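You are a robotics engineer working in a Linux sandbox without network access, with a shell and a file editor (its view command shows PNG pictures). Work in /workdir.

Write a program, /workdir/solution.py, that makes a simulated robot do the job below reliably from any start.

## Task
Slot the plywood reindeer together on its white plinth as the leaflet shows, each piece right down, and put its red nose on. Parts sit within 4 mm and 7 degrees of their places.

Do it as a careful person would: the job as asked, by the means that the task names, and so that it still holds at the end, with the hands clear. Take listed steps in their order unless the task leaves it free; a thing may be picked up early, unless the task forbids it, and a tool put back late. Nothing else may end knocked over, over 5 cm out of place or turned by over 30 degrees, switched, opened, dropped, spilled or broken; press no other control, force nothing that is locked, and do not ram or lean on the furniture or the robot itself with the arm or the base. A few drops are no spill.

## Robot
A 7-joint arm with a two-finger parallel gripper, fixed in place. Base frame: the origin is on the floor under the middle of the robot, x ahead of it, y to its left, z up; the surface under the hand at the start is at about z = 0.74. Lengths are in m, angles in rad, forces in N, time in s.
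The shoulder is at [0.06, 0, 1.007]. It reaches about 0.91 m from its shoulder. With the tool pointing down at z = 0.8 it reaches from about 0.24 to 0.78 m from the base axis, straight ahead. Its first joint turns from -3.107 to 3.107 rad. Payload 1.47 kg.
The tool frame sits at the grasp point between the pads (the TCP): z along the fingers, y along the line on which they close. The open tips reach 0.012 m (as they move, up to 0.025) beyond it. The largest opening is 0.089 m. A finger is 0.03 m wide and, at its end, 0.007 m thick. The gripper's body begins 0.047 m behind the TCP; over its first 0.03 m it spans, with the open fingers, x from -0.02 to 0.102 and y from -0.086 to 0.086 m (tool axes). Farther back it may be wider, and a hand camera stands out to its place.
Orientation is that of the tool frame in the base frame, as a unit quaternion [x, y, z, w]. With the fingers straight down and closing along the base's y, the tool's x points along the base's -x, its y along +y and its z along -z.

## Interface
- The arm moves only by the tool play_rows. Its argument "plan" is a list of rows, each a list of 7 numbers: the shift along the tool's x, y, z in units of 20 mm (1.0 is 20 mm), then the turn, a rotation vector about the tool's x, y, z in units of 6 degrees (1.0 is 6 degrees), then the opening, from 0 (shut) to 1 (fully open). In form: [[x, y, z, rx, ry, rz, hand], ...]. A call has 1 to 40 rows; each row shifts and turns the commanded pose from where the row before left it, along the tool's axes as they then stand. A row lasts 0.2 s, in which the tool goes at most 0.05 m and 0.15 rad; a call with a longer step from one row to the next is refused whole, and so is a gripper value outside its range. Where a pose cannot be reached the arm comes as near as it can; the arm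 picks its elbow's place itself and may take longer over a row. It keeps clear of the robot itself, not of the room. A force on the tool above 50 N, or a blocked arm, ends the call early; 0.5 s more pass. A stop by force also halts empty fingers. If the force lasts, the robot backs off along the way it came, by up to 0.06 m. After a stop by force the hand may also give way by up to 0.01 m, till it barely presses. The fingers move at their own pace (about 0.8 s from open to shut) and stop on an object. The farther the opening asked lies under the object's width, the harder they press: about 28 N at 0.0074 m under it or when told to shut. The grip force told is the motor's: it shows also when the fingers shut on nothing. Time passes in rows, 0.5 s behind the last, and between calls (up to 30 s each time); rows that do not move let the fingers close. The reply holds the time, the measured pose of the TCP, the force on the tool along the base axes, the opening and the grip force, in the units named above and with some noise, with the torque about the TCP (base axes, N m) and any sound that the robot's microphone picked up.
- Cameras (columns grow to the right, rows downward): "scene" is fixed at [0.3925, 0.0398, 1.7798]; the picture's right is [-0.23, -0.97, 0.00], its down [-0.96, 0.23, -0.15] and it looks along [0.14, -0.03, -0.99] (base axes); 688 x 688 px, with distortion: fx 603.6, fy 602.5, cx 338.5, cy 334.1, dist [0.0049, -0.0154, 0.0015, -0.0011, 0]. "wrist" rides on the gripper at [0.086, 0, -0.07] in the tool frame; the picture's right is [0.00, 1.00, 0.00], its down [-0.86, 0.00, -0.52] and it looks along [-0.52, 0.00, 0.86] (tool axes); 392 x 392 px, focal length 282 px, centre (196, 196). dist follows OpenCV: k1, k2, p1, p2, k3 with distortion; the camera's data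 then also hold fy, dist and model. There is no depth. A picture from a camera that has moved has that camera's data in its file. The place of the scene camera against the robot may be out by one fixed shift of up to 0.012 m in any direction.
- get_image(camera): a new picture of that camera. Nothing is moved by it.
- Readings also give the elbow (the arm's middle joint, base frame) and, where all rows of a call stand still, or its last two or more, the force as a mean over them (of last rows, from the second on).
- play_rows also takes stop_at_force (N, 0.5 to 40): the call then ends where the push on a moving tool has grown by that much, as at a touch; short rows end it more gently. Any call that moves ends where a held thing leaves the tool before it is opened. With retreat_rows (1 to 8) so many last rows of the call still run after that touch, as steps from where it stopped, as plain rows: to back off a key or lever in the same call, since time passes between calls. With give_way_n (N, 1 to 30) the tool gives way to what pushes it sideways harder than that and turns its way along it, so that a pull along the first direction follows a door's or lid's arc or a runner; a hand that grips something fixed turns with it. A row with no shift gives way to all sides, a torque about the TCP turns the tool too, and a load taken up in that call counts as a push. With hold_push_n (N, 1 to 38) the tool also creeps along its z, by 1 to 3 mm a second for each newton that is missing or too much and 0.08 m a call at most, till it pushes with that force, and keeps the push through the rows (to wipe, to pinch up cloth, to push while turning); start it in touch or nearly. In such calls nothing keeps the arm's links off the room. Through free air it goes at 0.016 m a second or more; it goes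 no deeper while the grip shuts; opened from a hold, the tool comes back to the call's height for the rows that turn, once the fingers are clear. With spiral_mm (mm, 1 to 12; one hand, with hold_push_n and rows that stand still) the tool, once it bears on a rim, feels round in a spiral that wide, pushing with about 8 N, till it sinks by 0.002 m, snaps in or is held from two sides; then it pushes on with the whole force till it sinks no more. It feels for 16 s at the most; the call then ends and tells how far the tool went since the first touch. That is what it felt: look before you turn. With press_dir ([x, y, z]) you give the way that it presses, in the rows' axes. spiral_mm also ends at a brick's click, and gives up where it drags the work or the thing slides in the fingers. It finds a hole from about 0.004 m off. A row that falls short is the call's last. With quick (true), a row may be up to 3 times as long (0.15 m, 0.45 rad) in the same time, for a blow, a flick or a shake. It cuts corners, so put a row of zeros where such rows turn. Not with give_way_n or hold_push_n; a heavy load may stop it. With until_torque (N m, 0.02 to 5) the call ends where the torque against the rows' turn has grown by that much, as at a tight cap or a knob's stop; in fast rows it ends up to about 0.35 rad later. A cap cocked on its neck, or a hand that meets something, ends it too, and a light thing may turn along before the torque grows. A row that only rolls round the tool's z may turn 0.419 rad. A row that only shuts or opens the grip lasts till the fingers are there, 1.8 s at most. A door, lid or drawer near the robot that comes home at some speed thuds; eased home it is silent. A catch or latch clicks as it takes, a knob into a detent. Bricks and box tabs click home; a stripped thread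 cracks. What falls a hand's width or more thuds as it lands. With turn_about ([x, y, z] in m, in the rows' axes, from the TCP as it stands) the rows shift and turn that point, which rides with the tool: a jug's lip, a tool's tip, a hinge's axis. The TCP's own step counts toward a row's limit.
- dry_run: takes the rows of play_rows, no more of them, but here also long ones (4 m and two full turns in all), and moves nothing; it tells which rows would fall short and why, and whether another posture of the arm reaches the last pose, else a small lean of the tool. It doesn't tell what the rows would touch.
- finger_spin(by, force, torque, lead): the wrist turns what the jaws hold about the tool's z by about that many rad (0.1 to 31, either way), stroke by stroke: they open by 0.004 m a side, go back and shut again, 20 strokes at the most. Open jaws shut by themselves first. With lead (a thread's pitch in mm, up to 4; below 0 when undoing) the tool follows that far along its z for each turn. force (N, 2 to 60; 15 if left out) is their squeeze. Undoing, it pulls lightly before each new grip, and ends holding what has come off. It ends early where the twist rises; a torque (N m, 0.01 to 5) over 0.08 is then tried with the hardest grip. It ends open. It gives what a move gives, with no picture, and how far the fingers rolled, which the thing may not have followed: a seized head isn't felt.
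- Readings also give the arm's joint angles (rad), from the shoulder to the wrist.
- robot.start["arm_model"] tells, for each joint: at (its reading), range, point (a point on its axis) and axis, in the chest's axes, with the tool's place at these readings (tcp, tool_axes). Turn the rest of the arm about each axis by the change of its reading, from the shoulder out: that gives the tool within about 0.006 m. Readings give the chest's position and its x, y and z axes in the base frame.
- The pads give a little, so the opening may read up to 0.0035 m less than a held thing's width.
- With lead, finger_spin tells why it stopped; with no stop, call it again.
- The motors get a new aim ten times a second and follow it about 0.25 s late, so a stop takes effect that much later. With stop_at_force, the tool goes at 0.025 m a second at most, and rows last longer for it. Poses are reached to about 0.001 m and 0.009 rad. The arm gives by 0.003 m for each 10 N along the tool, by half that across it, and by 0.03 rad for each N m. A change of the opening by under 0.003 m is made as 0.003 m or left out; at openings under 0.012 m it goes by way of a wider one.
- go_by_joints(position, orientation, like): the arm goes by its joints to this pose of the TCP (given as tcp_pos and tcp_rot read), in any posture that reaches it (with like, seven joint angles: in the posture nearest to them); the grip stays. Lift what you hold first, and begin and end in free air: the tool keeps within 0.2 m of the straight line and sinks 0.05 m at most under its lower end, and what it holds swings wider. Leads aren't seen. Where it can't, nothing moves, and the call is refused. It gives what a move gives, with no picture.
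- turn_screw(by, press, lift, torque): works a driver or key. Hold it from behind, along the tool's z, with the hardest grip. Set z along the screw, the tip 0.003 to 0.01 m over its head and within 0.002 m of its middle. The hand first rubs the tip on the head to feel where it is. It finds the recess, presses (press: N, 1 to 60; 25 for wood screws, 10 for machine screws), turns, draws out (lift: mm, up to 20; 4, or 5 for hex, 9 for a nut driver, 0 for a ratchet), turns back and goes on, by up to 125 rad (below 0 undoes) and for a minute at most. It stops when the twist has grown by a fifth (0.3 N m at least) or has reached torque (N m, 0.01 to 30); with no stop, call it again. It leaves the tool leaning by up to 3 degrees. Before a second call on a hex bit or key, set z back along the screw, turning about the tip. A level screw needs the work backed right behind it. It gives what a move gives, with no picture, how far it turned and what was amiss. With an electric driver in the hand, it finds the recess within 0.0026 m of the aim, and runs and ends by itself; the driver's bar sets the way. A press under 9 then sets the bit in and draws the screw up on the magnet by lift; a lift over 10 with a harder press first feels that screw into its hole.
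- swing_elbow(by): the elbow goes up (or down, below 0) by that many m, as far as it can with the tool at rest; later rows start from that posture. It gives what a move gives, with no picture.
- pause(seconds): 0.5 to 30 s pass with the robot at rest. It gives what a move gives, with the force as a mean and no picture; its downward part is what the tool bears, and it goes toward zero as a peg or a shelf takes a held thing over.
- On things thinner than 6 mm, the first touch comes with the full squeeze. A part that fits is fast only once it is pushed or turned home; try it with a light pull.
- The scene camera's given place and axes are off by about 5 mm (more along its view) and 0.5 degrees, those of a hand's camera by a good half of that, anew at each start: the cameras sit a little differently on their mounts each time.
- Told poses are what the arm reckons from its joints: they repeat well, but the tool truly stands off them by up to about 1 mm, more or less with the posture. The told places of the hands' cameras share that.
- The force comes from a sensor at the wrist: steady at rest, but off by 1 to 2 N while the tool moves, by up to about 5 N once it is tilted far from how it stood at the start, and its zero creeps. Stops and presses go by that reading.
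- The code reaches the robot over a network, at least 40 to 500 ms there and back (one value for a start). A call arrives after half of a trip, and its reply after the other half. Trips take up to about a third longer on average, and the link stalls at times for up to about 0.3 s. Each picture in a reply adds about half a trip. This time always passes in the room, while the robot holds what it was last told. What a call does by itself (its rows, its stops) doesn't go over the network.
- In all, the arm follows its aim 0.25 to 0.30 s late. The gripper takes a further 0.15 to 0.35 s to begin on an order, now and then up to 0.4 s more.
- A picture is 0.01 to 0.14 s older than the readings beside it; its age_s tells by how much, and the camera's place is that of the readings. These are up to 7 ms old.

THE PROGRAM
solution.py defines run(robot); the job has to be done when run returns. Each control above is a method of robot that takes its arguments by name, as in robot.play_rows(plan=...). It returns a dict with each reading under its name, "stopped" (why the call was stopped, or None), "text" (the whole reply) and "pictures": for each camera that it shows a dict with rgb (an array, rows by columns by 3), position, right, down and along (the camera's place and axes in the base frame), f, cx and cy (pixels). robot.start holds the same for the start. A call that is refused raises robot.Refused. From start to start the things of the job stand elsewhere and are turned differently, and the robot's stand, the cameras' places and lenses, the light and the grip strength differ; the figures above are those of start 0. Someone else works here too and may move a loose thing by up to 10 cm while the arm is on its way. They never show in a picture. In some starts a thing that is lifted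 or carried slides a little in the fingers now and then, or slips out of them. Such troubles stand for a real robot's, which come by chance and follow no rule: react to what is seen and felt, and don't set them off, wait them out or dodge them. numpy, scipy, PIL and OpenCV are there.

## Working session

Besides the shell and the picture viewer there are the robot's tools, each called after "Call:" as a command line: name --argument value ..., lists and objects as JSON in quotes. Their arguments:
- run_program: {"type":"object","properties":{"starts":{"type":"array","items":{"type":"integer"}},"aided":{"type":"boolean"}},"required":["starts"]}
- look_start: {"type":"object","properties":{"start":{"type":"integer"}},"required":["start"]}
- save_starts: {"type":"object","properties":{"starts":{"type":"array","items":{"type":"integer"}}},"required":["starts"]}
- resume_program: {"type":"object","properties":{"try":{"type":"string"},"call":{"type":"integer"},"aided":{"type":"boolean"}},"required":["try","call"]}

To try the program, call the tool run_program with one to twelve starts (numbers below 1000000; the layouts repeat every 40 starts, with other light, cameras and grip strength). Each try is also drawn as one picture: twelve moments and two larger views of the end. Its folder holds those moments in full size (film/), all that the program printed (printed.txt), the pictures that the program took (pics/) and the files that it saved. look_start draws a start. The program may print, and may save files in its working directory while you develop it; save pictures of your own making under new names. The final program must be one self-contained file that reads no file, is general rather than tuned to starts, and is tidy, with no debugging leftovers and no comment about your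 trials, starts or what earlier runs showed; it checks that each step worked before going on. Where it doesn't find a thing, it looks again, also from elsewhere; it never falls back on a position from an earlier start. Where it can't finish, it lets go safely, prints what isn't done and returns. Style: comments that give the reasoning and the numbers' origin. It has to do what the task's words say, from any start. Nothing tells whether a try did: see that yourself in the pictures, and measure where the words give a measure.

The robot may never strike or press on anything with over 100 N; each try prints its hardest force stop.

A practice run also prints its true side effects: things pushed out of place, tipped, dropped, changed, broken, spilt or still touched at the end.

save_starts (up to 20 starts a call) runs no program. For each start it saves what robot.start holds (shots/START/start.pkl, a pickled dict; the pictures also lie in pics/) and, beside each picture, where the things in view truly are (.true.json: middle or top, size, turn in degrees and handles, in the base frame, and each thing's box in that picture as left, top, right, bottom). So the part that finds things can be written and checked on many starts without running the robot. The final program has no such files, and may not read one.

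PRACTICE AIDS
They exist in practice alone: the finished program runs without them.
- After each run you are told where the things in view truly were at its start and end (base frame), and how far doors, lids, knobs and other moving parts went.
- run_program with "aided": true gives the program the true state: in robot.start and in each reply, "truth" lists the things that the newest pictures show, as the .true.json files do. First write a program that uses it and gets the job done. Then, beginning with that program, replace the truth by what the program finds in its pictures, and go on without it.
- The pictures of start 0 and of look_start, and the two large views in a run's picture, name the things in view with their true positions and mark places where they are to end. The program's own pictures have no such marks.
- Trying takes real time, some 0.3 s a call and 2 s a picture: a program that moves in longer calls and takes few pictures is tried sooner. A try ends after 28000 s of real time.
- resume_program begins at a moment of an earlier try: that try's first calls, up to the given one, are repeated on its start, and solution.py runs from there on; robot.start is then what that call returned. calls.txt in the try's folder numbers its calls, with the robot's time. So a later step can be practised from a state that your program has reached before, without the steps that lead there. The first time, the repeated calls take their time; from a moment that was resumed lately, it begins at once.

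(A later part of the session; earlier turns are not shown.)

```bash
cd /workdir && wc -l src/*.py && cat src/a_geom.py src/b_kit.py
```

```text
  271 src/a_geom.py
  210 src/b_kit.py
  394 src/c_vision.py
  113 src/d_arm.py
  313 src/e_plan.py
  307 src/f_job.py
 1608 total
from collections import namedtuple
from copy import copy
from functools import cached_property
from itertools import islice

import cv2
import numpy as np
from scipy.spatial import cKDTree
from scipy.spatial.transform import Rotation

# --------------------------------------------------------------------------------------------------
# Poses: 4 x 4 matrices (or stacks of them), in millimetres and degrees
# --------------------------------------------------------------------------------------------------

inv = np.linalg.inv
norm = np.linalg.norm
UP = np.array([0.0, 0.0, 1.0])


def pose(place=(0, 0, 0), **turns):
    """A pose at place, turned about its own axes in the order given: pose(p, z=90, y=10)."""
    T = np.eye(4)
    T[:3, 3] = place
    for axis, angle in turns.items():
        T[:3, :3] = T[:3, :3] @ Rotation.from_euler(axis, angle, degrees=True).as_matrix()
    return T


def twisted(twist):
    """The pose for six numbers, a shift and a rotation vector; or a stack of poses for rows."""
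    twist = np.array(twist, float)
    rows = twist.reshape(-1, 6)
    T = np.tile(np.eye(4), (len(rows), 1, 1))
    T[:, :3, 3] = rows[:, :3]
    T[:, :3, :3] = Rotation.from_rotvec(rows[:, 3:], degrees=True).as_matrix()
    return T.reshape(*twist.shape[:-1], 4, 4)


def twist_of(T):
    turn = Rotation.from_matrix(T[..., :3, :3]).as_rotvec(degrees=True)
    return np.concatenate([T[..., :3, 3], turn], -1)


def raised(T, height):
    return pose(height * UP) @ T


def apply(T, points):
    """Points carried by a pose; for a stack of poses, one set of points for each."""
    points = np.asarray(points, float)
    shift = T[..., :3, 3] if points.ndim == 1 else T[..., None, :3, 3]
    return points @ np.swapaxes(T[..., :3, :3], -1, -2) + shift


def unit(v):
    return v / (norm(v, axis=-1, keepdims=True) + 1e-12)


def dot(a, b):
    return (a * b).sum(-1)


def angle_between(a, b):
    return np.degrees(np.arccos(np.clip(dot(unit(a), unit(b)), -1, 1)))


def turn_between(a, b):
    """The rotation vector of the shortest turn from direction a to direction b."""
    return unit(np.cross(a, b)) * angle_between(a, b)[..., None]


def tipped(axis):
    """The shortest turn that takes z to the axis, as a pose (or a stack, for several axes)."""
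    turn = turn_between(UP, axis + [1e-6, 0, 0])
    return twisted(np.concatenate([0 * turn, turn], -1))


def heading(direction):
    return np.degrees(np.arctan2(direction[..., 1], direction[..., 0]))


def wrap(angle):
    return (angle + 180) % 360 - 180


def ramp(value, low, high):
    """0 at low, 1 at high, straight in between."""
    return np.clip((value - low) / (high - low), 0, 1)


def spaced(low, high, step):
    """From low to high, both included, in equal steps no longer than step."""
    return np.linspace(low, high, int(np.ceil(abs(high - low) / step)) + 1)


def lattice(*axes):
    return np.stack(np.meshgrid(*axes, indexing="ij"), -1).reshape(-1, len(axes))


def circle(radius, count):
    turn = np.linspace(0, 2 * np.pi, count, endpoint=False)
    return radius * np.c_[np.cos(turn), np.sin(turn), 0 * turn]


def all_round(count):
    """Directions spread evenly over the sphere, on a spiral that turns by the golden angle."""
    z, turn = np.linspace(1, -1, count), 2.39996 * np.arange(count)
    return np.c_[np.sqrt(1 - z * z) * np.cos(turn), np.sqrt(1 - z * z) * np.sin(turn), z]


# --------------------------------------------------------------------------------------------------
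# Shapes: what room they take, what they hide, and which of their edges a camera sees
# --------------------------------------------------------------------------------------------------

class Prism:
    """An outline in the x-z plane of frame, given anticlockwise, with a thickness along y."""

    def __init__(self, outline, thick, frame=np.eye(4), holes=(), bevel=0.5, creases=True):
        self.loops = [np.array(outline, float)] + [np.array(hole, float)[::-1] for hole in holes]
        self.corners = np.vstack(self.loops)
        self.sides = np.vstack([np.roll(loop, -1, 0) - loop for loop in self.loops])
        self.half, self.bevel, self.creases = thick / 2, bevel, creases
        self.frame, self.local = frame, inv(frame)
        self.low, self.high = self.corners.min(0), self.corners.max(0)
        self.centre = apply(frame, np.insert((self.low + self.high) / 2, 1, 0))
        self.radius = np.hypot(norm(self.high - self.low) / 2, self.half)
        self.samples = None

    def contains(self, xz):
        a, d = self.corners, self.sides
        x, z = xz[:, :1], xz[:, 1:]
        crossing = a[:, 0] + (z - a[:, 1]) * d[:, 0] / (d[:, 1] + 1e-9)
        return (((a[:, 1] > z) != (a[:, 1] + d[:, 1] > z)) & (x < crossing)).sum(1) % 2 == 1

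    def skin(self, step):
        """Points all over the surface and along its edges, about step apart."""
        rim = np.vstack([a + np.outer(spaced(0, 1, step / norm(d))[:-1], d)
                         for a, d in zip(self.corners, self.sides)])
        face = lattice(*(spaced(a, b, step)[1:-1] for a, b in zip(self.low, self.high)))
        face = face[self.contains(face)]
        points = [np.insert(rim, 1, y, axis=1) for y in spaced(-self.half, self.half, step)]
        points += [np.insert(face, 1, y, axis=1) for y in (-self.half, self.half)]
        return apply(self.frame, np.vstack(points))

    def patches(self, step):
        """The surface as patches step long: their middles, and their normals scaled by the area."""
        face = lattice(*(np.arange(a + step / 2, b, step) for a, b in zip(self.low, self.high)))
        face = face[self.contains(face)]
        ends = np.cumsum(norm(self.sides, axis=1))
        run = np.arange(step / 2, ends[-1], step)
        side = np.searchsorted(ends, run)
        along = unit(self.sides[side])
        rim = self.corners[side] + self.sides[side] + along * (run - ends[side])[:, None]
        points = [np.insert(rim, 1, 0, axis=1)]
        areas = [np.insert(along[:, ::-1] * [1, -1], 1, 0, axis=1) * step * 2 * self.half]
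        for sign in (-1, 1):
            points.append(np.insert(face, 1, sign * self.half, axis=1))
            areas.append(np.tile([0, sign * step ** 2, 0], (len(face), 1)))
        return apply(self.frame, np.vstack(points)), np.vstack(areas) @ self.frame[:3, :3].T

    def polygons(self, eye):
        """Polygons that together cover the prism in any picture."""
        near, far = (apply(self.frame, np.insert(self.loops[0], 1, y, axis=1))
                     for y in (-self.half, self.half))
        return [near, far, *np.stack([near, np.roll(near, 1, 0), np.roll(far, 1, 0), far], 1)]

    def hides(self, eye, points):
        """Whether the prism lies between each point and the eye."""
        hidden = norm(np.cross(self.centre - points, unit(eye - points)), axis=1) < self.radius
        if not hidden.any():
            return hidden
        start = apply(self.local, points[hidden])
        ray = apply(self.local, eye) - start
        # The stretch of each ray between the two faces, laid into the outline's plane.
        t = (np.array([-self.half, self.half]) - start[:, 1:2]) / (ray[:, 1:2] + 1e-9)
        t = np.clip(np.sort(t), 0, 1)
        p = (start + ray * t[:, :1])[:, ::2]
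        d = (ray * (t[:, 1:] - t[:, :1]))[:, None, ::2]
        gap, side = self.corners - p[:, None], self.sides
        det = d[..., 0] * side[:, 1] - d[..., 1] * side[:, 0] + 1e-12
        s = (gap[..., 0] * side[:, 1] - gap[..., 1] * side[:, 0]) / det
        u = (gap[..., 0] * d[..., 1] - gap[..., 1] * d[..., 0]) / det
        crossed = ((s > 0) & (s < 1) & (u >= 0) & (u < 1)).any(1)
        hidden[hidden] = (t[:, 1] > t[:, 0]) & (crossed | self.contains(p))
        return hidden

    def sample_edges(self):
        """Rows of: point, direction, normals of the two faces that meet there, convex, bevel."""
        across, rows = np.array([0, 1.0, 0]), []
        for loop in self.loops:
            corners = np.insert(loop, 1, 0, axis=1)
            sides = np.roll(corners, -1, 0) - corners
            normals = unit(np.cross(across, sides))
            for corner, side, normal, last in zip(corners, sides, normals, np.roll(normals, 1, 0)):
                # Samples stay 1 mm off the corners, where the picture's blur bends an edge.
                length = norm(side)
                for s in np.arange(1.25 + (length - 2.5) % 1.5 / 2, length - 1, 1.5):
                    for face in (across, -across):
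                        point = corner + side * s / length + face * self.half
                        point -= (face + normal) * self.bevel
                        rows.append([*point, *unit(side), *normal, *face, 1, self.bevel])
                for y in np.linspace(-0.55, 0.55, 5) * self.half:
                    convex = dot(last, side) < 0
                    rows.append([*(corner + across * y), *across, *normal, *last, convex, 0])
        return np.array(rows)

    def edges(self, eye):
        """Edge points that face the eye, their outward normals across the line of sight, and
        which of them lie on the silhouette (the others are creases between two visible faces)."""
        if self.samples is None:
            self.samples = self.sample_edges()
        point, along, n1, n2, convex, bevel = np.split(self.samples, [3, 6, 9, 12, 13], axis=1)
        sight = unit(apply(self.local, eye) - point)
        c1, c2 = dot(n1, sight), dot(n2, sight)
        rim = (c1 * c2 < 0) & (convex[:, 0] > 0)
        # A crease shows if its faces differ by 25 degrees and neither is seen nearly edge on.
        crease = (np.minimum(c1, c2) > 0.25) & (dot(n1, n2) < 0.9) & self.creases
        out = unit(np.cross(along, sight))
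        out *= np.where(dot(out, n1 + n2) < 0, -1, 1)[:, None]
        point = point + bevel * np.where(rim[:, None], out, unit(n1 + n2))
        keep = rim | crease
        return apply(self.frame, point[keep]), out[keep] @ self.frame[:3, :3].T, rim[keep]


def box(x, y, z, frame=np.eye(4)):
    """The prism between the given limits along each axis of frame."""
    (x0, x1), (y0, y1), (z0, z1) = sorted(x), sorted(y), sorted(z)
    outline = [(x0, z0), (x1, z0), (x1, z1), (x0, z1)]
    return Prism(outline, y1 - y0, frame @ pose((0, (y0 + y1) / 2, 0)))


class Ball:
    """A ball that stands on a flat in the plane z = 0, with a hole in the middle of the flat."""

    def __init__(self, radius, height, hole):
        self.radius, self.hole = radius, hole
        self.centre = np.array([0, 0, height - radius])
        self.flat = np.sqrt(radius ** 2 - self.centre[2] ** 2)

    def patches(self, step):
        normals = all_round(int(4 * np.pi * (self.radius / step) ** 2))
        points = self.centre + self.radius * normals
        points[:, 2] = np.maximum(points[:, 2], 0)
        return points, normals * step ** 2

    def skin(self, step):
        return self.patches(step)[0]

    def polygons(self, eye):
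        return [self.centre + self.radius * self.horizon(eye)]

    def hides(self, eye, points):
        ray, to_centre = unit(eye - points), self.centre - points
        return (dot(ray, to_centre) > 3) & (norm(np.cross(to_centre, ray), axis=1) < self.radius)

    def horizon(self, eye):
        """The sphere's normals along its silhouette."""
        sight, sine = unit(eye - self.centre), self.radius / norm(eye - self.centre)
        return apply(tipped(sight), circle(np.sqrt(1 - sine ** 2), 60) + sine * UP)

    def edges(self, eye):
        """The whole sphere's silhouette, so that it serves whichever way the flat is turned."""
        out = self.horizon(eye)
        return self.centre + self.radius * out, out, np.ones(len(out), bool)

    def cut(self, axes, sight, outward):
        """For each axis, how far the flat draws the silhouette in along each outward direction."""
        toward, aside = -axes @ outward.T, abs(axes @ sight)[:, None]
        reach = np.minimum(self.centre[2] / (self.radius * np.hypot(toward, aside) + 1e-9), 1)
        angle = np.maximum(np.arccos(reach) - np.arctan2(aside, toward), 0)
        return self.radius * (1 - np.cos(angle))


# --------------------------------------------------------------------------------------------------
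# The kit. Its measures were taken from wrist pictures rectified onto the faces of the parts.
# A piece's frame has x along the ply, y across it and z up, with the origin at its lower edge.
# --------------------------------------------------------------------------------------------------

def mirrored(half):
    return half + [(-x, z) for x, z in reversed(half)]


def rounded(length, width, radius):
    """The outline of a rectangle with round corners."""
    return [(sx * (length / 2 - radius) + radius * np.cos(np.radians(start + a)),
             sz * (width / 2 - radius) + radius * np.sin(np.radians(start + a)))
            for sx, sz, start in ((1, 1, 0), (-1, 1, 90), (-1, -1, 180), (1, -1, 270))
            for a in (0, 22.5, 45, 67.5, 90)]


PLY = 9.0
LEGS = mirrored([
    (8.3, 57), (15.1, 49.1), (26.9, 13.5), (26, 2.5), (27.5, 0), (40.5, 0), (42, 2.5), (42.2, 12.1),
    (29.8, 69.2), (28.6, 92.2), (20.9, 102), (6.4, 102), (5, 99.5), (5, 80)])
SADDLE = mirrored([(5, 24.5), (5, 2.6), (7, 0.3), (28.7, 0.5), (28.7, 26.1), (17.9, 45.7)])
EARS = mirrored([
    (5, 12), (5, 2.5), (6.9, 0), (14.9, 0.2), (18.9, 11.5), (34.1, 13.6), (45.1, 29.5), (28, 31.2),
    (14.4, 25)])
ANTLERS = mirrored([
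    (5, 13.9), (5, 2.5), (7, 0), (15.7, 0.4), (15.9, 26.3), (24.8, 40.5), (45.3, 48.6),
    (52.5, 65.1), (51.4, 69.3), (47.7, 70.8), (44.3, 69.4), (42.8, 66.6), (38.2, 55.7), (31, 52.9),
    (29.6, 56.9), (32.9, 65.3), (28.7, 86.9), (26.7, 90), (23.4, 90.7), (20.4, 89.3), (19, 86),
    (21.1, 71.9), (15, 76.4), (10.6, 76.5), (8, 72.8), (9.4, 68.6), (19.8, 59.4), (18.4, 47.6),
    (5.3, 27)])
BODY = [
    (-65.2, 0.5), (-52, 0.5), (-50, 2.7), (-50, 22), (-40, 22), (-40, 2.7), (-38, 0.5), (38, 0.5),
    (40, 2.7), (40, 22), (50, 22), (50, 2.7), (52, 0.5), (60.5, 0.3), (75.8, 16.5), (79.8, 60.4),
    (87.9, 82.6), (123.9, 82.7), (133.7, 90.4), (133.2, 103.4), (109, 103.5), (100.6, 111.9),
    (97.7, 125.5), (92, 125.7), (89, 123.7), (89.7, 113.4), (79.9, 113.6), (79.4, 123.1),
    (77.6, 125.7), (68, 125.7), (65.2, 123.5), (65.8, 115.5), (55.9, 115.7), (55.4, 123.6),
    (53.8, 126), (46.8, 125), (42.8, 107.9), (38.3, 70.4), (28.2, 56.4), (-1.7, 56.9), (-2.5, 53.7),
    (-2.5, 44.3), (-12.8, 44.4), (-13, 54.1), (-14.8, 56.5), (-58.4, 56.8), (-72.4, 70.1),
    (-86.9, 75.4), (-86.7, 60.9), (-77.2, 47.7), (-79.4, 14.6)]
NOSE = Ball(radius=10.5, height=19.0, hole=3.0)

# Where a piece is taken by its faces: (x, z) of the fingertips, the best place first. Deep grips
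# hold best; the flanks of saddle and ears let the fingers pass beside the body.
FACE_HOLDS = {
    "legs": [(0, 45), (0, 62), (-20, 75), (20, 75), (-30, 20), (30, 20)],
    "body": [(2, 21), (10, 31), (60, 76), (-45, 30), (60, 30), (105, 90)],
    "saddle": [(-23, 14), (23, 14), (0, 26)],
    "ears": [(-23, 11.5), (23, 11.5), (0, 12)],
    "antlers": [(-22, 32), (22, 32), (0, 21), (-25, 45), (25, 45)]}
# Where a piece that lies flat is taken by two opposite edges: (x, z) midway between them, the
# direction from one to the other in degrees off x, and the width there.
EDGE_HOLDS = {
    "legs": [(0, 81, 0, 59.5), (-30.5, 28, -15, 17), (30.5, 28, 15, 17), (0, 76, 90, 53)],
    "body": [(72, 117, 0, 58), (14, 28.5, 90, 56), (-28, 28.5, 90, 56), (119, 93, 90, 21)],
    "saddle": [(0, 13, 0, 57.4), (0, 23, 90, 45.4)],
    "ears": [(0, 2, 0, 36), (0, 12.5, 90, 25), (-36, 22, 90, 19), (36, 22, 90, 19)],
    "antlers": [(0, 13, 0, 31.6), (0, 82, 0, 63), (-48, 63, 25, 11), (48, 63, -25, 11)]}
PEG = (122.2, 0, 103.6)  # its foot on the body's snout
PLINTH_HEIGHT = 26.0
BOARD_THICKNESS = 9.0
TABLE_END = 650.0  # either side of the board's middle; a wall or another table follows


class Thing:
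    """Something in the room. Its shapes are matched with pictures; its rest only takes up room."""

    def __init__(self, name, colour, shapes, rest=(), grain=3.0):
        self.name, self.colour, self.grain = name, colour, grain
        self.shapes, self.solids = shapes, [*shapes, *rest]
        self.pose = None  # unknown; else in the base frame, or in the tool frame while it is held
        self.held = False

    @cached_property
    def skin(self):
        return np.vstack([solid.skin(self.grain) for solid in self.solids])

    @cached_property
    def patches(self):
        """About a hundred patches, whatever the thing's size."""
        area = norm(self.shapes[0].patches(2.0)[1], axis=1).sum()
        return self.shapes[0].patches(np.sqrt(area / 100))

    @cached_property
    def core(self):
        """Points 3 mm under the surface. What the thing merely touches stays away from these."""
        points, areas = self.shapes[0].patches(2.5)
        points = points - 3 * unit(areas)
        return points[cKDTree(self.shapes[0].skin(1.0)).query(points)[0] > 2.7]

    @cached_property
    def middle(self):
        if isinstance(self.shapes[0], Ball):
            return self.shapes[0].centre
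        points, areas = self.shapes[0].patches(2.0)
        return np.average(points, 0, norm(areas, axis=1))

    @property
    def place(self):
        return apply(self.pose, self.middle)

    def pose_at(self, tool):
        """Its pose in the base frame when the tool is at the given pose."""
        return tool @ self.pose if self.held else self.pose


class Piece(Thing):
    """A part to be put on. It ends at seat in its parent's frame, after sliding down by travel.
    Turned about its upright by any multiple of symmetry (degrees) it is the same."""

    def __init__(self, name, colour, shapes, parent, seat, travel, symmetry, rails=None):
        super().__init__(name, colour, shapes)
        self.parent, self.seat, self.travel, self.rails = parent, seat, travel, rails
        self.kind = name.split()[-1]
        self.flat = isinstance(shapes[0], Prism)
        self.twins = np.array([pose(z=angle) for angle in range(0, 360, symmetry)])

    def distinct(self, poses, count):
        """The first count poses that are unlike all before them, by 12 mm at some point."""
        marks = self.middle + 35 * np.eye(3) * self.flat
        points, kept = apply(poses, marks), []
        left = np.ones(len(poses), bool)
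        while left.any() and len(kept) < count:
            kept.append(poses[left.argmax()])
            gaps = norm(points[:, None] - apply(kept[-1] @ self.twins, marks), axis=-1)
            left &= gaps.max(2).min(1) > 12
        return np.array(kept)


def make_kit():
    """The board, the plinth, and the pieces in the leaflet's order. Board and plinth have their
    origins in the middle of their tops; the plinth's x points to the reindeer's head."""
    level = pose(x=90)
    slab = Prism(mirrored([(380, -150), (380, 150)]), BOARD_THICKNESS, raised(level, -4.5), creases=False)
    board = Thing("board", "board", [slab], grain=5.0)
    mortises = [[(x - 5.2, z - 8.5), (x + 5.2, z - 8.5), (x + 5.2, z + 8.5), (x - 5.2, z + 8.5)]
                for x in (-45, 45) for z in (-34, 34)]
    upper = Prism(rounded(204, 114, 15), 20, raised(level, -10), mortises, creases=False)
    lower = Prism(rounded(210, 120, 18), 14, raised(level, -19), creases=False)
    plinth = Thing("plinth", "white", [upper], [lower], grain=5.0)

    def crosswise(name, colour, outline, parent, x, z, travel, rails):
        return Piece(name, colour, [Prism(outline, PLY)], parent, pose((x, 0, z), z=90), travel, 180, rails)

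    body = Piece("body", "brown", [Prism(BODY, PLY)], plinth, pose((0, 0, 46)), 44, 360, (-72, 68, 12))
    return board, plinth, [
        crosswise("front legs", "brown", LEGS, plinth, 45, -12, 12, (-48, 48, 12)),
        crosswise("hind legs", "brown", LEGS, plinth, -45, -12, 12, (-48, 48, 12)),
        body,
        crosswise("saddle", "red", SADDLE, body, -7.7, 20.5, 36, (-32, 32, 9)),
        crosswise("ears", "brown", EARS, body, 60.5, 103.8, 22, (-32, 32, 9)),
        crosswise("antlers", "cream", ANTLERS, body, 84.6, 100.3, 25.5, (-32, 32, 9)),
        Piece("nose", "red", [NOSE], body, pose(PEG), 11, 15)]


def make_leaflet():
    """Not the leaflet itself but all the room it may take, in the board's frame: it stands behind
    the board, up to 90 mm off its middle, is 420 mm wide and leans back by 35 degrees."""
    sheet = box((-310, 310), (0, 4), (0, 330), pose((0, 150, -BOARD_THICKNESS), x=-35))
    return Thing("leaflet", None, [], [sheet], grain=8.0)


def make_racks(board, plinth, pieces):
    """What is glued to the board, in its frame: bars round the plinth, and two rails beside each
    piece or a block under the nose, taken from where the pieces stand at first."""
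    floor = inv(board.pose) @ raised(plinth.pose, -PLINTH_HEIGHT)
    parts = []
    for side in (-1, 1):
        parts.append(box((-62, 62), (60.5 * side, 72 * side), (0, 8), floor))
        parts.append(box((105.5 * side, 117 * side), (-36, 36), (0, 8), floor))
    for piece in pieces:
        if piece.pose is None or angle_between(piece.pose[:3, 2], UP) > 10:
            continue
        T = inv(board.pose) @ piece.pose
        floor = pose((*T[:2, 3], 0), z=heading(T[:3, 0]) * piece.flat)
        if piece.flat:
            *length, height = piece.rails
            parts += [box(length, (5 * side, 12 * side), (0, height), floor) for side in (-1, 1)]
        else:
            parts += [box((-12, 12), (-12, 12), (0, 8), floor), box((-2, 2), (-2, 2), (8, 18), floor)]
    return Thing("racks", "board", [], parts)


def fingertip(opening):
    """How far the tips reach beyond the TCP: the fingers swing on links 55 mm long."""
    return np.sqrt(55.0 ** 2 - (opening / 2 - 8.9) ** 2) - 30.0


def finger_limits(opening):
    """The two fingers as boxes in the tool frame: thin ends, thick roots, and the links behind."""
    tip, y = fingertip(opening), opening / 2
    limits = [((-15, 15), (y, y + 7), (tip - 14, tip)),
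              ((-15, 15), (y, y + 14), (tip - 50, tip - 14)),
              ((-18, 18), (y, y + 26), (tip - 60, tip - 48)),
              ((-18, 18), (y, y + 52 - opening / 9), (tip - 105, tip - 60))]
    return [(x, sorted(np.multiply(y, side)), z) for x, y, z in limits for side in (-1, 1)]


def make_fingers(opening):
    """The fingers as a calibrated wrist camera sees them; their ends show 2.5 mm short of their
    reach, and their side toward the camera is a little wider than the pads."""
    profile = np.array([(0, -37), (8.6, -37), (8.6, -16.7), (7.5, -16.7), (7.5, 0), (0, 0)])
    profile += (opening / 2, fingertip(opening) - 2.5)
    ends = [Prism(profile, 29.4, pose((0.6, 0, 0), z=side), bevel=0, creases=False) for side in (-90, 90)]
    roots = [box(x, y, (z[0], min(z[1], profile[0, 1] + 2))) for x, y, z in finger_limits(opening)[2:]]
    fingers = Thing("fingers", "black", ends, roots)
    fingers.pose, fingers.held = np.eye(4), True
    return fingers
```

```bash
cd /workdir && cat src/c_vision.py
```

```text
# --------------------------------------------------------------------------------------------------
# Seeing
# --------------------------------------------------------------------------------------------------

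# The wrist camera in the tool frame, as given; its axes are the picture's right, down and along.
MOUNT = pose((86, 0, -70), y=-31.1, z=90)
MOUNT_ERROR = [2, 2, 4, 0.2, 0.2, 0.2]  # how far it may truly be off that, along and about its axes
ARM_ERROR = 0.5  # the tool stands off its told place by up to 1 mm
BOARD_HUE = np.array([0.22, 0.48])
SQUARE = np.ones((3, 3), np.uint8)


def hues(rgb):
    """log R/G and log G/B, which shade leaves nearly alone."""
    return -np.diff(np.log(rgb + 6), axis=-1)


def grain(rgb):
    """The steps that grain alone makes: about 3 grey levels in the dark and 3 % in the light."""
    return 3 + 0.03 * rgb.max(-1)


def colour_share(rgb, colour, white):
    """For each pixel, how surely it has the kit's colour of that name (0 to 1). Counted from
    white, the hues are: board (0.22, 0.48), brown (0.6, 0.63), red (1.5, 0), cream (0.07, 0.24)."""
    a, b = np.moveaxis(hues(rgb) - white, -1, 0)
    light = rgb.max(-1)
    redness = a - 0.45 * np.maximum(b, 0.15)  # nil for the board, in light as in shade
    if colour == "brown":
        return ramp(redness, 0.10, 0.20) * ramp(a - b, 0.55, 0.35) * ramp(light, 16, 28)
    if colour == "red":
        return ramp(a - np.maximum(b, 0), 0.35, 0.55) * ramp(light, 20, 35)
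    if colour == "cream":
        yellow = b + white[1] * ramp(light, 235, 255)  # overexposure takes the cast away
        lit = ramp(b, 0.39, 0.32) * ramp(a, 0.21, 0.15)
        shaded = 0.375 * ramp(redness, 0.05, 0.0)  # lit by the board, it cannot be told from it
        return ramp(yellow, 0.07, 0.13) * ramp(light, 40, 70) * np.maximum(lit, shaded)
    if colour == "black":
        return ramp(light, 80, 50)
    if colour == "board":
        return ramp(b, 0.22, 0.32) * ramp(redness, 0.25, 0.15) * ramp(light, 30, 50)
    return ramp(np.hypot(a, b), 0.28, 0.18) * ramp(light, 70, 120)


class Picture:
    """A wrist picture, with the pose of the tool and the fingers' opening as it was taken."""

    def __init__(self, raw, tcp, opening):
        self.rgb = raw["rgb"].astype(np.float32)
        self.f, self.centre = raw["f"], np.array([raw["cx"], raw["cy"]]) - 0.5
        # The camera's axes are told more finely than the tool's; its place less steadily.
        axes = Rotation.from_matrix(np.array([raw["right"], raw["down"], raw["along"]]).T)
        self.tool = pose(tcp)
        self.tool[:3, :3] = axes.as_matrix() @ MOUNT[:3, :3].T
        self.fingers = make_fingers(opening)
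        self.shares = {}

    @cached_property
    def steps(self):
        """Per pixel, how plainly an edge passes there (0 to 1)."""
        smooth = cv2.GaussianBlur(self.rgb, (0, 0), 0.7)
        clear = norm(np.dstack(np.gradient(smooth, axis=(0, 1))), axis=2) / grain(smooth)
        return clear / (clear + 2)

    def shifted(self, shift):
        """The same picture, taken as if from a slightly different place."""
        other = copy(self)
        other.tool = pose(shift) @ self.tool
        return other

    def shows(self, pixels, margin=0):
        last = np.array(self.rgb.shape[1::-1]) - 1
        return ((pixels >= margin) & (pixels <= last - margin)).all(-1)


def read(image, pixels, smooth=cv2.INTER_LINEAR):
    """The image's values at a table of pixel positions; nil outside it."""
    return cv2.remap(image, pixels.astype(np.float32), None, smooth)


class Eyes:
    """Finds things of known shape in wrist pictures and measures their poses."""

    def __init__(self, board, things):
        self.board, self.things = board, things
        self.mount = MOUNT
        self.white = np.array([0.03, 0.09])  # the hue of white in middling light, till it is measured
        self.dice = np.random.default_rng(0)

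    def share(self, picture, colour):
        key = colour, tuple(self.white)
        if key not in picture.shares:
            smooth = cv2.GaussianBlur(picture.rgb, (0, 0), 0.6)
            picture.shares[key] = colour_share(smooth, colour, self.white).astype(np.float32)
        return picture.shares[key]

    def eye(self, picture):
        return apply(picture.tool, self.mount[:3, 3])

    def project(self, picture, points):
        p = apply(inv(picture.tool @ self.mount), points)
        return p[..., :2] / np.maximum(p[..., 2:], 1) * picture.f + picture.centre

    def others(self, thing):
        return [other for other in self.things if other.pose is not None and other is not thing]

    def hidden(self, tool, points, things):
        """Which of the points (base frame) lie behind one of the things, with the tool at tool."""
        hidden = np.zeros(len(points), bool)
        for thing in things:
            local = inv(thing.pose_at(tool))
            eye, own = apply(local @ tool, self.mount[:3, 3]), apply(local, points)
            for solid in thing.solids:
                hidden[~hidden] = solid.hides(eye, own[~hidden])
        return hidden

    def covered(self, picture, things):
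        """The pixels that the things cover."""
        mask = np.zeros(picture.rgb.shape[:2], np.uint8)
        for thing in things:
            T = thing.pose_at(picture.tool)
            for solid in thing.solids:
                for polygon in solid.polygons(apply(inv(T), self.eye(picture))):
                    pixels = np.clip(self.project(picture, apply(T, polygon)), -9999, 9999)
                    cv2.fillPoly(mask, [pixels.round().astype(np.int32)], 1)
        return mask

    # Finding, by colour ---------------------------------------------------------------------------

    def on_table(self, picture):
        """The pixels that look down on this table; the wall and the next table are cream too."""
        rows, columns = np.indices(picture.rgb.shape[:2])
        camera = inv(self.board.pose) @ picture.tool @ self.mount
        rays = np.dstack([(np.dstack([columns, rows]) - picture.centre) / picture.f, rows * 0 + 1])
        x, y, z = np.moveaxis(rays @ camera[:3, :3].T, -1, 0)
        length = (camera[2, 3] + BOARD_THICKNESS) / np.maximum(-z, 1e-6)
        return (abs(camera[0, 3] + length * x) < TABLE_END) & (camera[1, 3] + length * y < 300)

    def evidence(self, thing, picture):
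        """Per pixel: up to 1 where it has the thing's colour, -0.6 where not, and 0 where the
        fingers, another piece or the leaflet may hide it or be mistaken for it."""
        rivals = [other for other in self.others(thing) if other.colour not in ("white", "board")]
        free = 1 - cv2.dilate(self.covered(picture, [picture.fingers, *rivals]), SQUARE)
        # Where two colours meet, a line of mixed pixels may have the thing's colour: drop it.
        share = cv2.morphologyEx(self.share(picture, thing.colour), cv2.MORPH_OPEN, SQUARE)
        return (1.6 * share - 0.6) * free * self.on_table(picture)

    def top_view(self, pictures, images, xs, ys, height):
        """The images' mean on a level plane, as a table over xs and ys; 0 where none shows it."""
        points = lattice(xs, ys, [height]).reshape(len(xs), len(ys), 3)
        total = count = 0
        for picture, image in zip(pictures, images):
            pixels = self.project(picture, points)
            free = 1 - self.covered(picture, [picture.fingers]).astype(np.float32)
            total, count = total + read(image * free, pixels), count + read(free, pixels)
        return total / np.maximum(count, 1)

    def find_slab(self, thing, pictures, height):
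        """Puts the thing on the level patch of its colour and size that has other colours all
        round it. Its x points to the robot's right, its y away from the robot."""
        cell, (length, width) = 5.0, thing.shapes[0].high / 5.0
        xs, ys = np.arange(150, 1000, cell), np.arange(-700, 700, cell)
        shares = [self.share(picture, thing.colour) for picture in pictures]
        image, best = self.top_view(pictures, shares, xs, ys, height), -np.inf
        offsets = np.arange(-int(1.3 * length) - 5, int(1.3 * length) + 6)
        grid = lattice(offsets, offsets, [0]).reshape(len(offsets), -1, 3)
        for yaw in np.arange(-180, 0, 2):
            x, y, _ = np.moveaxis(abs(apply(pose(z=-yaw), grid)), -1, 0)
            outside = np.maximum(x - length, y - width)
            inner, ring = outside < 0, (outside >= 0) & (outside < 5)
            match = cv2.filter2D(image, -1, inner / inner.sum() - ring / ring.sum())
            if match.max() > best:
                best, (i, j) = match.max(), np.unravel_index(match.argmax(), match.shape)
                thing.pose = pose((xs[i], ys[j], height), z=yaw)
        return best

    def balance_white(self, pictures):
        """Takes the colour cast from the board, since the white plinth is often overexposed."""
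        pixels = [picture.rgb[self.covered(picture, [self.board]) * self.share(picture, "board") > 0.5]
                  for picture in pictures]
        self.white = np.median(hues(np.vstack(pixels)), 0) - BOARD_HUE

    def guesses(self, piece, pictures, places):
        """Starts for a search, at those of the places that have the piece's colour in all pictures
        that show them: poses upright, lying flat and turned anyhow, each lot with its spread."""
        votes = np.zeros(len(places))
        for picture in pictures:
            wide = cv2.dilate(self.evidence(piece, picture), SQUARE)
            seen = np.concatenate([read(wide, self.project(picture, part[None]))[0]
                                   for part in np.array_split(places, len(places) // 30000 + 1)])
            votes += np.where(seen < 0, 3 * seen, seen)
        if votes.max() < 0.5:
            return []
        chance, count, lots = ramp(votes / votes.max(), 0.3, 1) ** 2, 4000, []
        for tilts, sway in ((np.zeros((count, 3)), 0),
                            (self.dice.choice([-90, 90], (count, 1)) * [1, 0, 0], 0),
                            (Rotation.random(count, self.dice).as_rotvec(degrees=True), 12)):
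            middles = self.dice.choice(places, count, p=chance / chance.sum())
            spins = twisted(np.c_[middles, self.dice.uniform(0, 360, (count, 1)) * UP])
            poses = spins @ twisted(np.c_[0 * tilts, tilts]) @ pose(-piece.middle)
            lots.append((poses, np.array([8, 8, 8, sway, sway, 12])))
        return lots if piece.flat else lots[:1]

    def overlap(self, thing, poses, pictures, images):
        """For each pose, the sum of the images over the pixels that the thing would cover."""
        (points, areas), total = thing.patches, 0
        for picture, image in zip(pictures, images):
            T = inv(picture.tool @ self.mount) @ poses
            p = apply(T, points)
            depth = np.maximum(p[..., 2], 30)
            size = np.maximum(-dot(areas @ np.swapaxes(T[:, :3, :3], 1, 2), p), 0) / depth ** 3
            pixels = p[..., :2] / depth[..., None] * picture.f + picture.centre
            total = total + dot(size, read(image, pixels)) * picture.f ** 2
        return total

    def climb(self, piece, poses, spread, pictures, sharp):
        """Improves the best of the poses by ever smaller random steps about the piece's middle
        (spread: three shifts and three turns), and gives the few that end best."""
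        soft = [cv2.GaussianBlur(image, (0, 0), 1.5) for image in sharp]
        scores = self.overlap(piece, poses, pictures, soft)
        for scale, count, images in ((1, 24, soft), (0.5, 12, soft), (0.25, 6, sharp), (0.12, 3, sharp)):
            poses = piece.distinct(poses[np.argsort(-scores)[:600]], count)
            for _ in range(4):
                steps = self.dice.normal(size=(len(poses), 40, 6)) * spread * scale
                steps[:, 0] = 0
                middles = twisted(np.c_[apply(poses, piece.middle), np.zeros((len(poses), 3))])
                trials = middles[:, None] @ twisted(steps) @ (inv(middles) @ poses)[:, None]
                tried = self.overlap(piece, trials.reshape(-1, 4, 4), pictures, images).reshape(-1, 40)
                poses, scores = trials[np.arange(len(poses)), tried.argmax(1)], tried.max(1)
        return poses[scores > 0.7 * scores.max()]

    def search(self, piece, pictures, lots, possible):
        """Gives the piece the possible pose, reached from any of the lots of starts, that best
        agrees with the pictures in both colour and edges. Gives the share of edges that agree."""
        sharp = [self.evidence(piece, picture) for picture in pictures]
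        results = [(0.0, 0.0, piece.pose)]
        for poses, spread in lots:
            for piece.pose in self.climb(piece, poses, spread, pictures, sharp):
                agreement = self.fit([piece], pictures, 0.4 * spread + 0.5, about=pose(piece.place))
                score = sum((image * self.covered(picture, [piece])).sum()
                            for picture, image in zip(pictures, sharp))
                if possible(piece):
                    results.append((agreement * score, agreement, piece.pose))
        _, agreement, piece.pose = max(results, key=lambda result: result[0])
        return agreement

    # Measuring, by edges --------------------------------------------------------------------------

    def visible_edges(self, thing, picture):
        """Edge points (the thing's frame), their pixels, outward normals there, silhouette flags."""
        T = thing.pose_at(picture.tool)
        eye = apply(inv(T), self.eye(picture))
        point, out, rim = map(np.concatenate, zip(*(shape.edges(eye) for shape in thing.shapes)))
        pixels, sight = self.project(picture, apply(T, point)), unit(eye - point)
        others = [other for other in (*self.others(thing), picture.fingers) if other is not thing]
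        # Both sides of an edge must be in sight, or another thing's edge would be taken for it.
        keep = picture.shows(pixels, 5)
        keep[keep] = ~self.hidden(picture.tool, apply(T, point + 0.8 * out)[keep], [*others, thing])
        keep[keep] = ~self.hidden(picture.tool, apply(T, point - out + 1.5 * sight)[keep], others)
        point, out, rim, pixels = point[keep], out[keep], rim[keep], pixels[keep]
        along = np.cross(out, sight[keep])
        normals = unit(self.project(picture, apply(T, point + 0.1 * along)) - pixels)[:, ::-1] * [1, -1]
        outward = self.project(picture, apply(T, point + 0.1 * out)) - pixels
        return point, pixels, normals * np.sign(dot(normals, outward))[:, None], rim

    def find_edges(self, picture, colour, pixels, normals, rim, reach):
        """Looks along each normal, up to reach pixels each way, for a step that has the thing's
        colour on its inner side. Gives its offset, and how much to trust it (0 to 1)."""
        s = np.arange(-reach - 2.5, reach + 2.6, 0.5)
        line = pixels[:, None] + s[:, None] * normals[:, None]
        aside = (normals[:, ::-1] * [1, -1])[:, None]
        rgb = sum(read(picture.rgb, line + k * aside, cv2.INTER_CUBIC) for k in (-1, 0, 1)) / 3
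        share = read(self.share(picture, colour), line)
        step = norm(rgb[:, 5:-3] - rgb[:, 3:-5], axis=2)
        before, here, after = step[:, :-2], step[:, 1:-1], step[:, 2:]
        inner, outer, s = share[:, 1:-9], share[:, 9:-1], s[5:-5]
        clear = here / grain(rgb[:, 5:-5])
        trust = clear ** 2 / (clear ** 2 + 4) * (clear > 0.8) * (here >= before) * (here > after)
        trust *= np.where(rim[:, None], (0.15 + 0.85 * inner) * (1 - 0.6 * outer), 0.4 * inner * outer)
        rows, best = np.arange(len(pixels)), (trust * here ** 0.5 * np.exp(-(s / reach) ** 2)).argmax(1)
        a, b, c = before[rows, best], here[rows, best], after[rows, best]
        peak = np.clip((a - c) / np.minimum(2 * (a - 2 * b + c), -1e-6), -0.5, 0.5)
        return s[best] + 0.5 * peak, trust[rows, best]

    def calibrate(self, pictures):
        """The camera sits up to 5 mm off its given place. The open fingers, which stand still in
        all pictures, seem to be off by as much the other way. Gives the share of edges that agree."""
        still = copy(pictures[0])
        still.rgb, still.shares = np.mean([picture.rgb for picture in pictures], 0), {}
        still.fingers, self.mount = make_fingers(OPEN), MOUNT
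        agreement = self.fit([still.fingers], [still], MOUNT_ERROR, (24, 12, 5, 2, 2), about=MOUNT)
        self.mount = inv(still.fingers.pose) @ MOUNT
        return agreement

    def fit(self, group, pictures, sigma, reaches=(6, 3, 2), about=None):
        """Moves the things of the group, as one, till their edges lie on those in the pictures.

        sigma tells how well the pose was known before: three shifts and three turns, in the frame
        about (the first thing's, if left out). Gives the share of the visible silhouette that was
        found in its place."""
        about = group[0].pose if about is None else about
        before = [thing.pose for thing in group]
        # Further unknowns: glare, which moves all edges of a bright thing outward (px), and the
        # arm's own error, which shifts each of several pictures in its own way.
        sigma = np.r_[sigma, 0.5, np.full(3 * len(pictures), ARM_ERROR if len(pictures) > 1 else 1e-3)]
        x, agreement = np.zeros(len(sigma)), 0.0

        def misses(x):
            move = about @ twisted(x[:6]) @ inv(about)
            return np.concatenate([dot(self.project(view, apply(parent @ move, points)) - found, normals)
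                                   for view, parent, points, found, normals in seen]) + x[6] * rim

        for reach in reaches:
            seen, marks = [], []
            for index, shift in enumerate(x[7:].reshape(-1, 3)):
                view = pictures[index].shifted(-about[:3, :3] @ shift)
                for thing, first in zip(group, before):
                    points, pixels, normals, rim = self.visible_edges(thing, view)
                    if len(points):
                        offset, trust = self.find_edges(view, thing.colour, pixels, normals, rim, reach)
                        seen.append((view, view.tool if thing.held else np.eye(4), apply(first, points),
                                     pixels + offset[:, None] * normals, normals))
                        marks.append(np.c_[trust, rim, np.full(len(rim), index)])
            if not seen:
                return 0.0
            trust, rim, source = np.vstack(marks).T
            miss = misses(x)
            slopes = np.stack([(misses(x + 0.01 * e) - miss) / 0.01 for e in np.eye(len(x))[:7]], 1)
            slopes = np.hstack([slopes, *(slopes[:, :3] * (source == index)[:, None]
                                          for index in range(len(pictures)))])
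            # An edge is found to 0.2 px, but its neighbours share its error: each counts as 1 px.
            change = np.zeros(len(x))
            for width in np.geomspace(reach, reach / 4, 6):
                weight = trust / (1 + ((miss + slopes @ change) / width) ** 2) ** 2
                normal = slopes.T @ (weight[:, None] * slopes) + np.diag(sigma ** -2.0)
                change = -np.linalg.solve(normal, slopes.T @ (weight * miss) + x / sigma ** 2)
            x = x + change
            for thing, first in zip(group, before):
                thing.pose = about @ twisted(x[:6]) @ inv(about) @ first
            good = (abs(miss + slopes @ change) < 1.0) & (trust > 0.2)
            agreement = good @ rim / max(rim.sum(), 20)
        return agreement

    def find_slide(self, piece, before, now):
        """How the held piece has slid and turned between the pads from one picture to the other,
        as a pose in the tool frame. A held plate is seen edge on, too thin to be fitted anew; but
        the steps of shade at its corners can be followed."""
        points, pixels, normals, rim = self.visible_edges(piece, before)
        points = apply(piece.pose, points)
        offset, trust = self.find_edges(before, piece.colour, pixels, normals, rim, 3)
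        # Only edges that lie across the fingers tell of a slide. It is mostly straight down.
        useful = (abs(normals[:, 1]) > 0.5) & (trust > 0.05)
        found = (pixels + offset[:, None] * normals)[useful]
        start = self.project(before, apply(before.tool, points[useful]))
        down = unit(-now.tool[2, :3] * [1, 0, 1])
        fall, aside, turn = lattice(spaced(-2, 45, 0.5), spaced(-3, 3, 1), spaced(-20, 20, 1) * piece.flat).T
        shifts = np.outer(fall, down) + np.outer(aside, np.cross(down, [0, 1, 0]))
        pads = pose((0, 0, fingertip(PLY) - 10))
        moves = pads @ twisted(np.c_[shifts, np.outer(turn, [0, 1, 0])]) @ inv(pads)
        if not useful.any():
            return np.eye(4)
        seen = np.vstack([read(now.steps, found + self.project(now, apply(now.tool @ some, points[useful])) - start)
                          for some in np.array_split(moves, 2)])
        plain = read(before.steps, found[None])[0]
        match = np.minimum(seen, 1.2 * plain) @ plain / (plain @ plain)
        doubt = 0.04 * ((fall != 0) | (aside != 0) | (turn != 0)) + 0.003 * abs(fall) + 0.04 * abs(aside) + 0.012 * abs(turn)
        self.dbg = match[doubt == 0].max(), match[(match - doubt).argmax()], useful.sum()
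        return moves[(match - doubt).argmax()]

    def find_axis(self, nose, pictures):
        """Turns the nose about its centre till its flat explains the pictures: seen from the side
        it cuts the round outline, and from the front it shows as two rings. On a level floor the
        nose stands on its flat or leans by more than 36 degrees."""
        axes = all_round(1500)
        axes = np.vstack([UP, axes[angle_between(axes, UP) > 30]])
        rings = apply(tipped(axes), np.vstack([circle(NOSE.flat, 30), circle(NOSE.hole, 15)]) - NOSE.centre)
        centre, score = nose.place, np.zeros(len(axes))
        for picture in pictures:
            nose.pose = pose(centre - NOSE.centre)
            if self.fit([nose], [picture], [1.5, 1.5, 1.5, 0.01, 0.01, 0.01], (4, 2, 2)) < 0.3:
                continue
            points, pixels, normals, rim = self.visible_edges(nose, picture)
            offset, trust = self.find_edges(picture, nose.colour, pixels, normals, rim, 6)
            sight, scale = unit(self.eye(picture) - nose.place), picture.f / norm(self.eye(picture) - nose.place)
            miss = offset - np.median(offset) + scale * NOSE.cut(axes, sight, unit(points - NOSE.centre))
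            score -= np.minimum(miss ** 2, 2) @ trust
            shown = (axes @ sight < -0.3)[:, None] & (norm(np.cross(rings, sight), axis=2) < NOSE.radius - 1)
            shown &= ~self.hidden(picture.tool, (nose.place + rings + 2 * sight).reshape(-1, 3),
                                  [*self.others(nose), picture.fingers]).reshape(shown.shape)
            score += 3 * dot(read(picture.steps, self.project(picture, nose.place + rings)) - 0.4, shown)
        self.dbg = axes, score
        nose.pose = pose(centre) @ tipped(axes[score.argmax()]) @ pose(-NOSE.centre)
```

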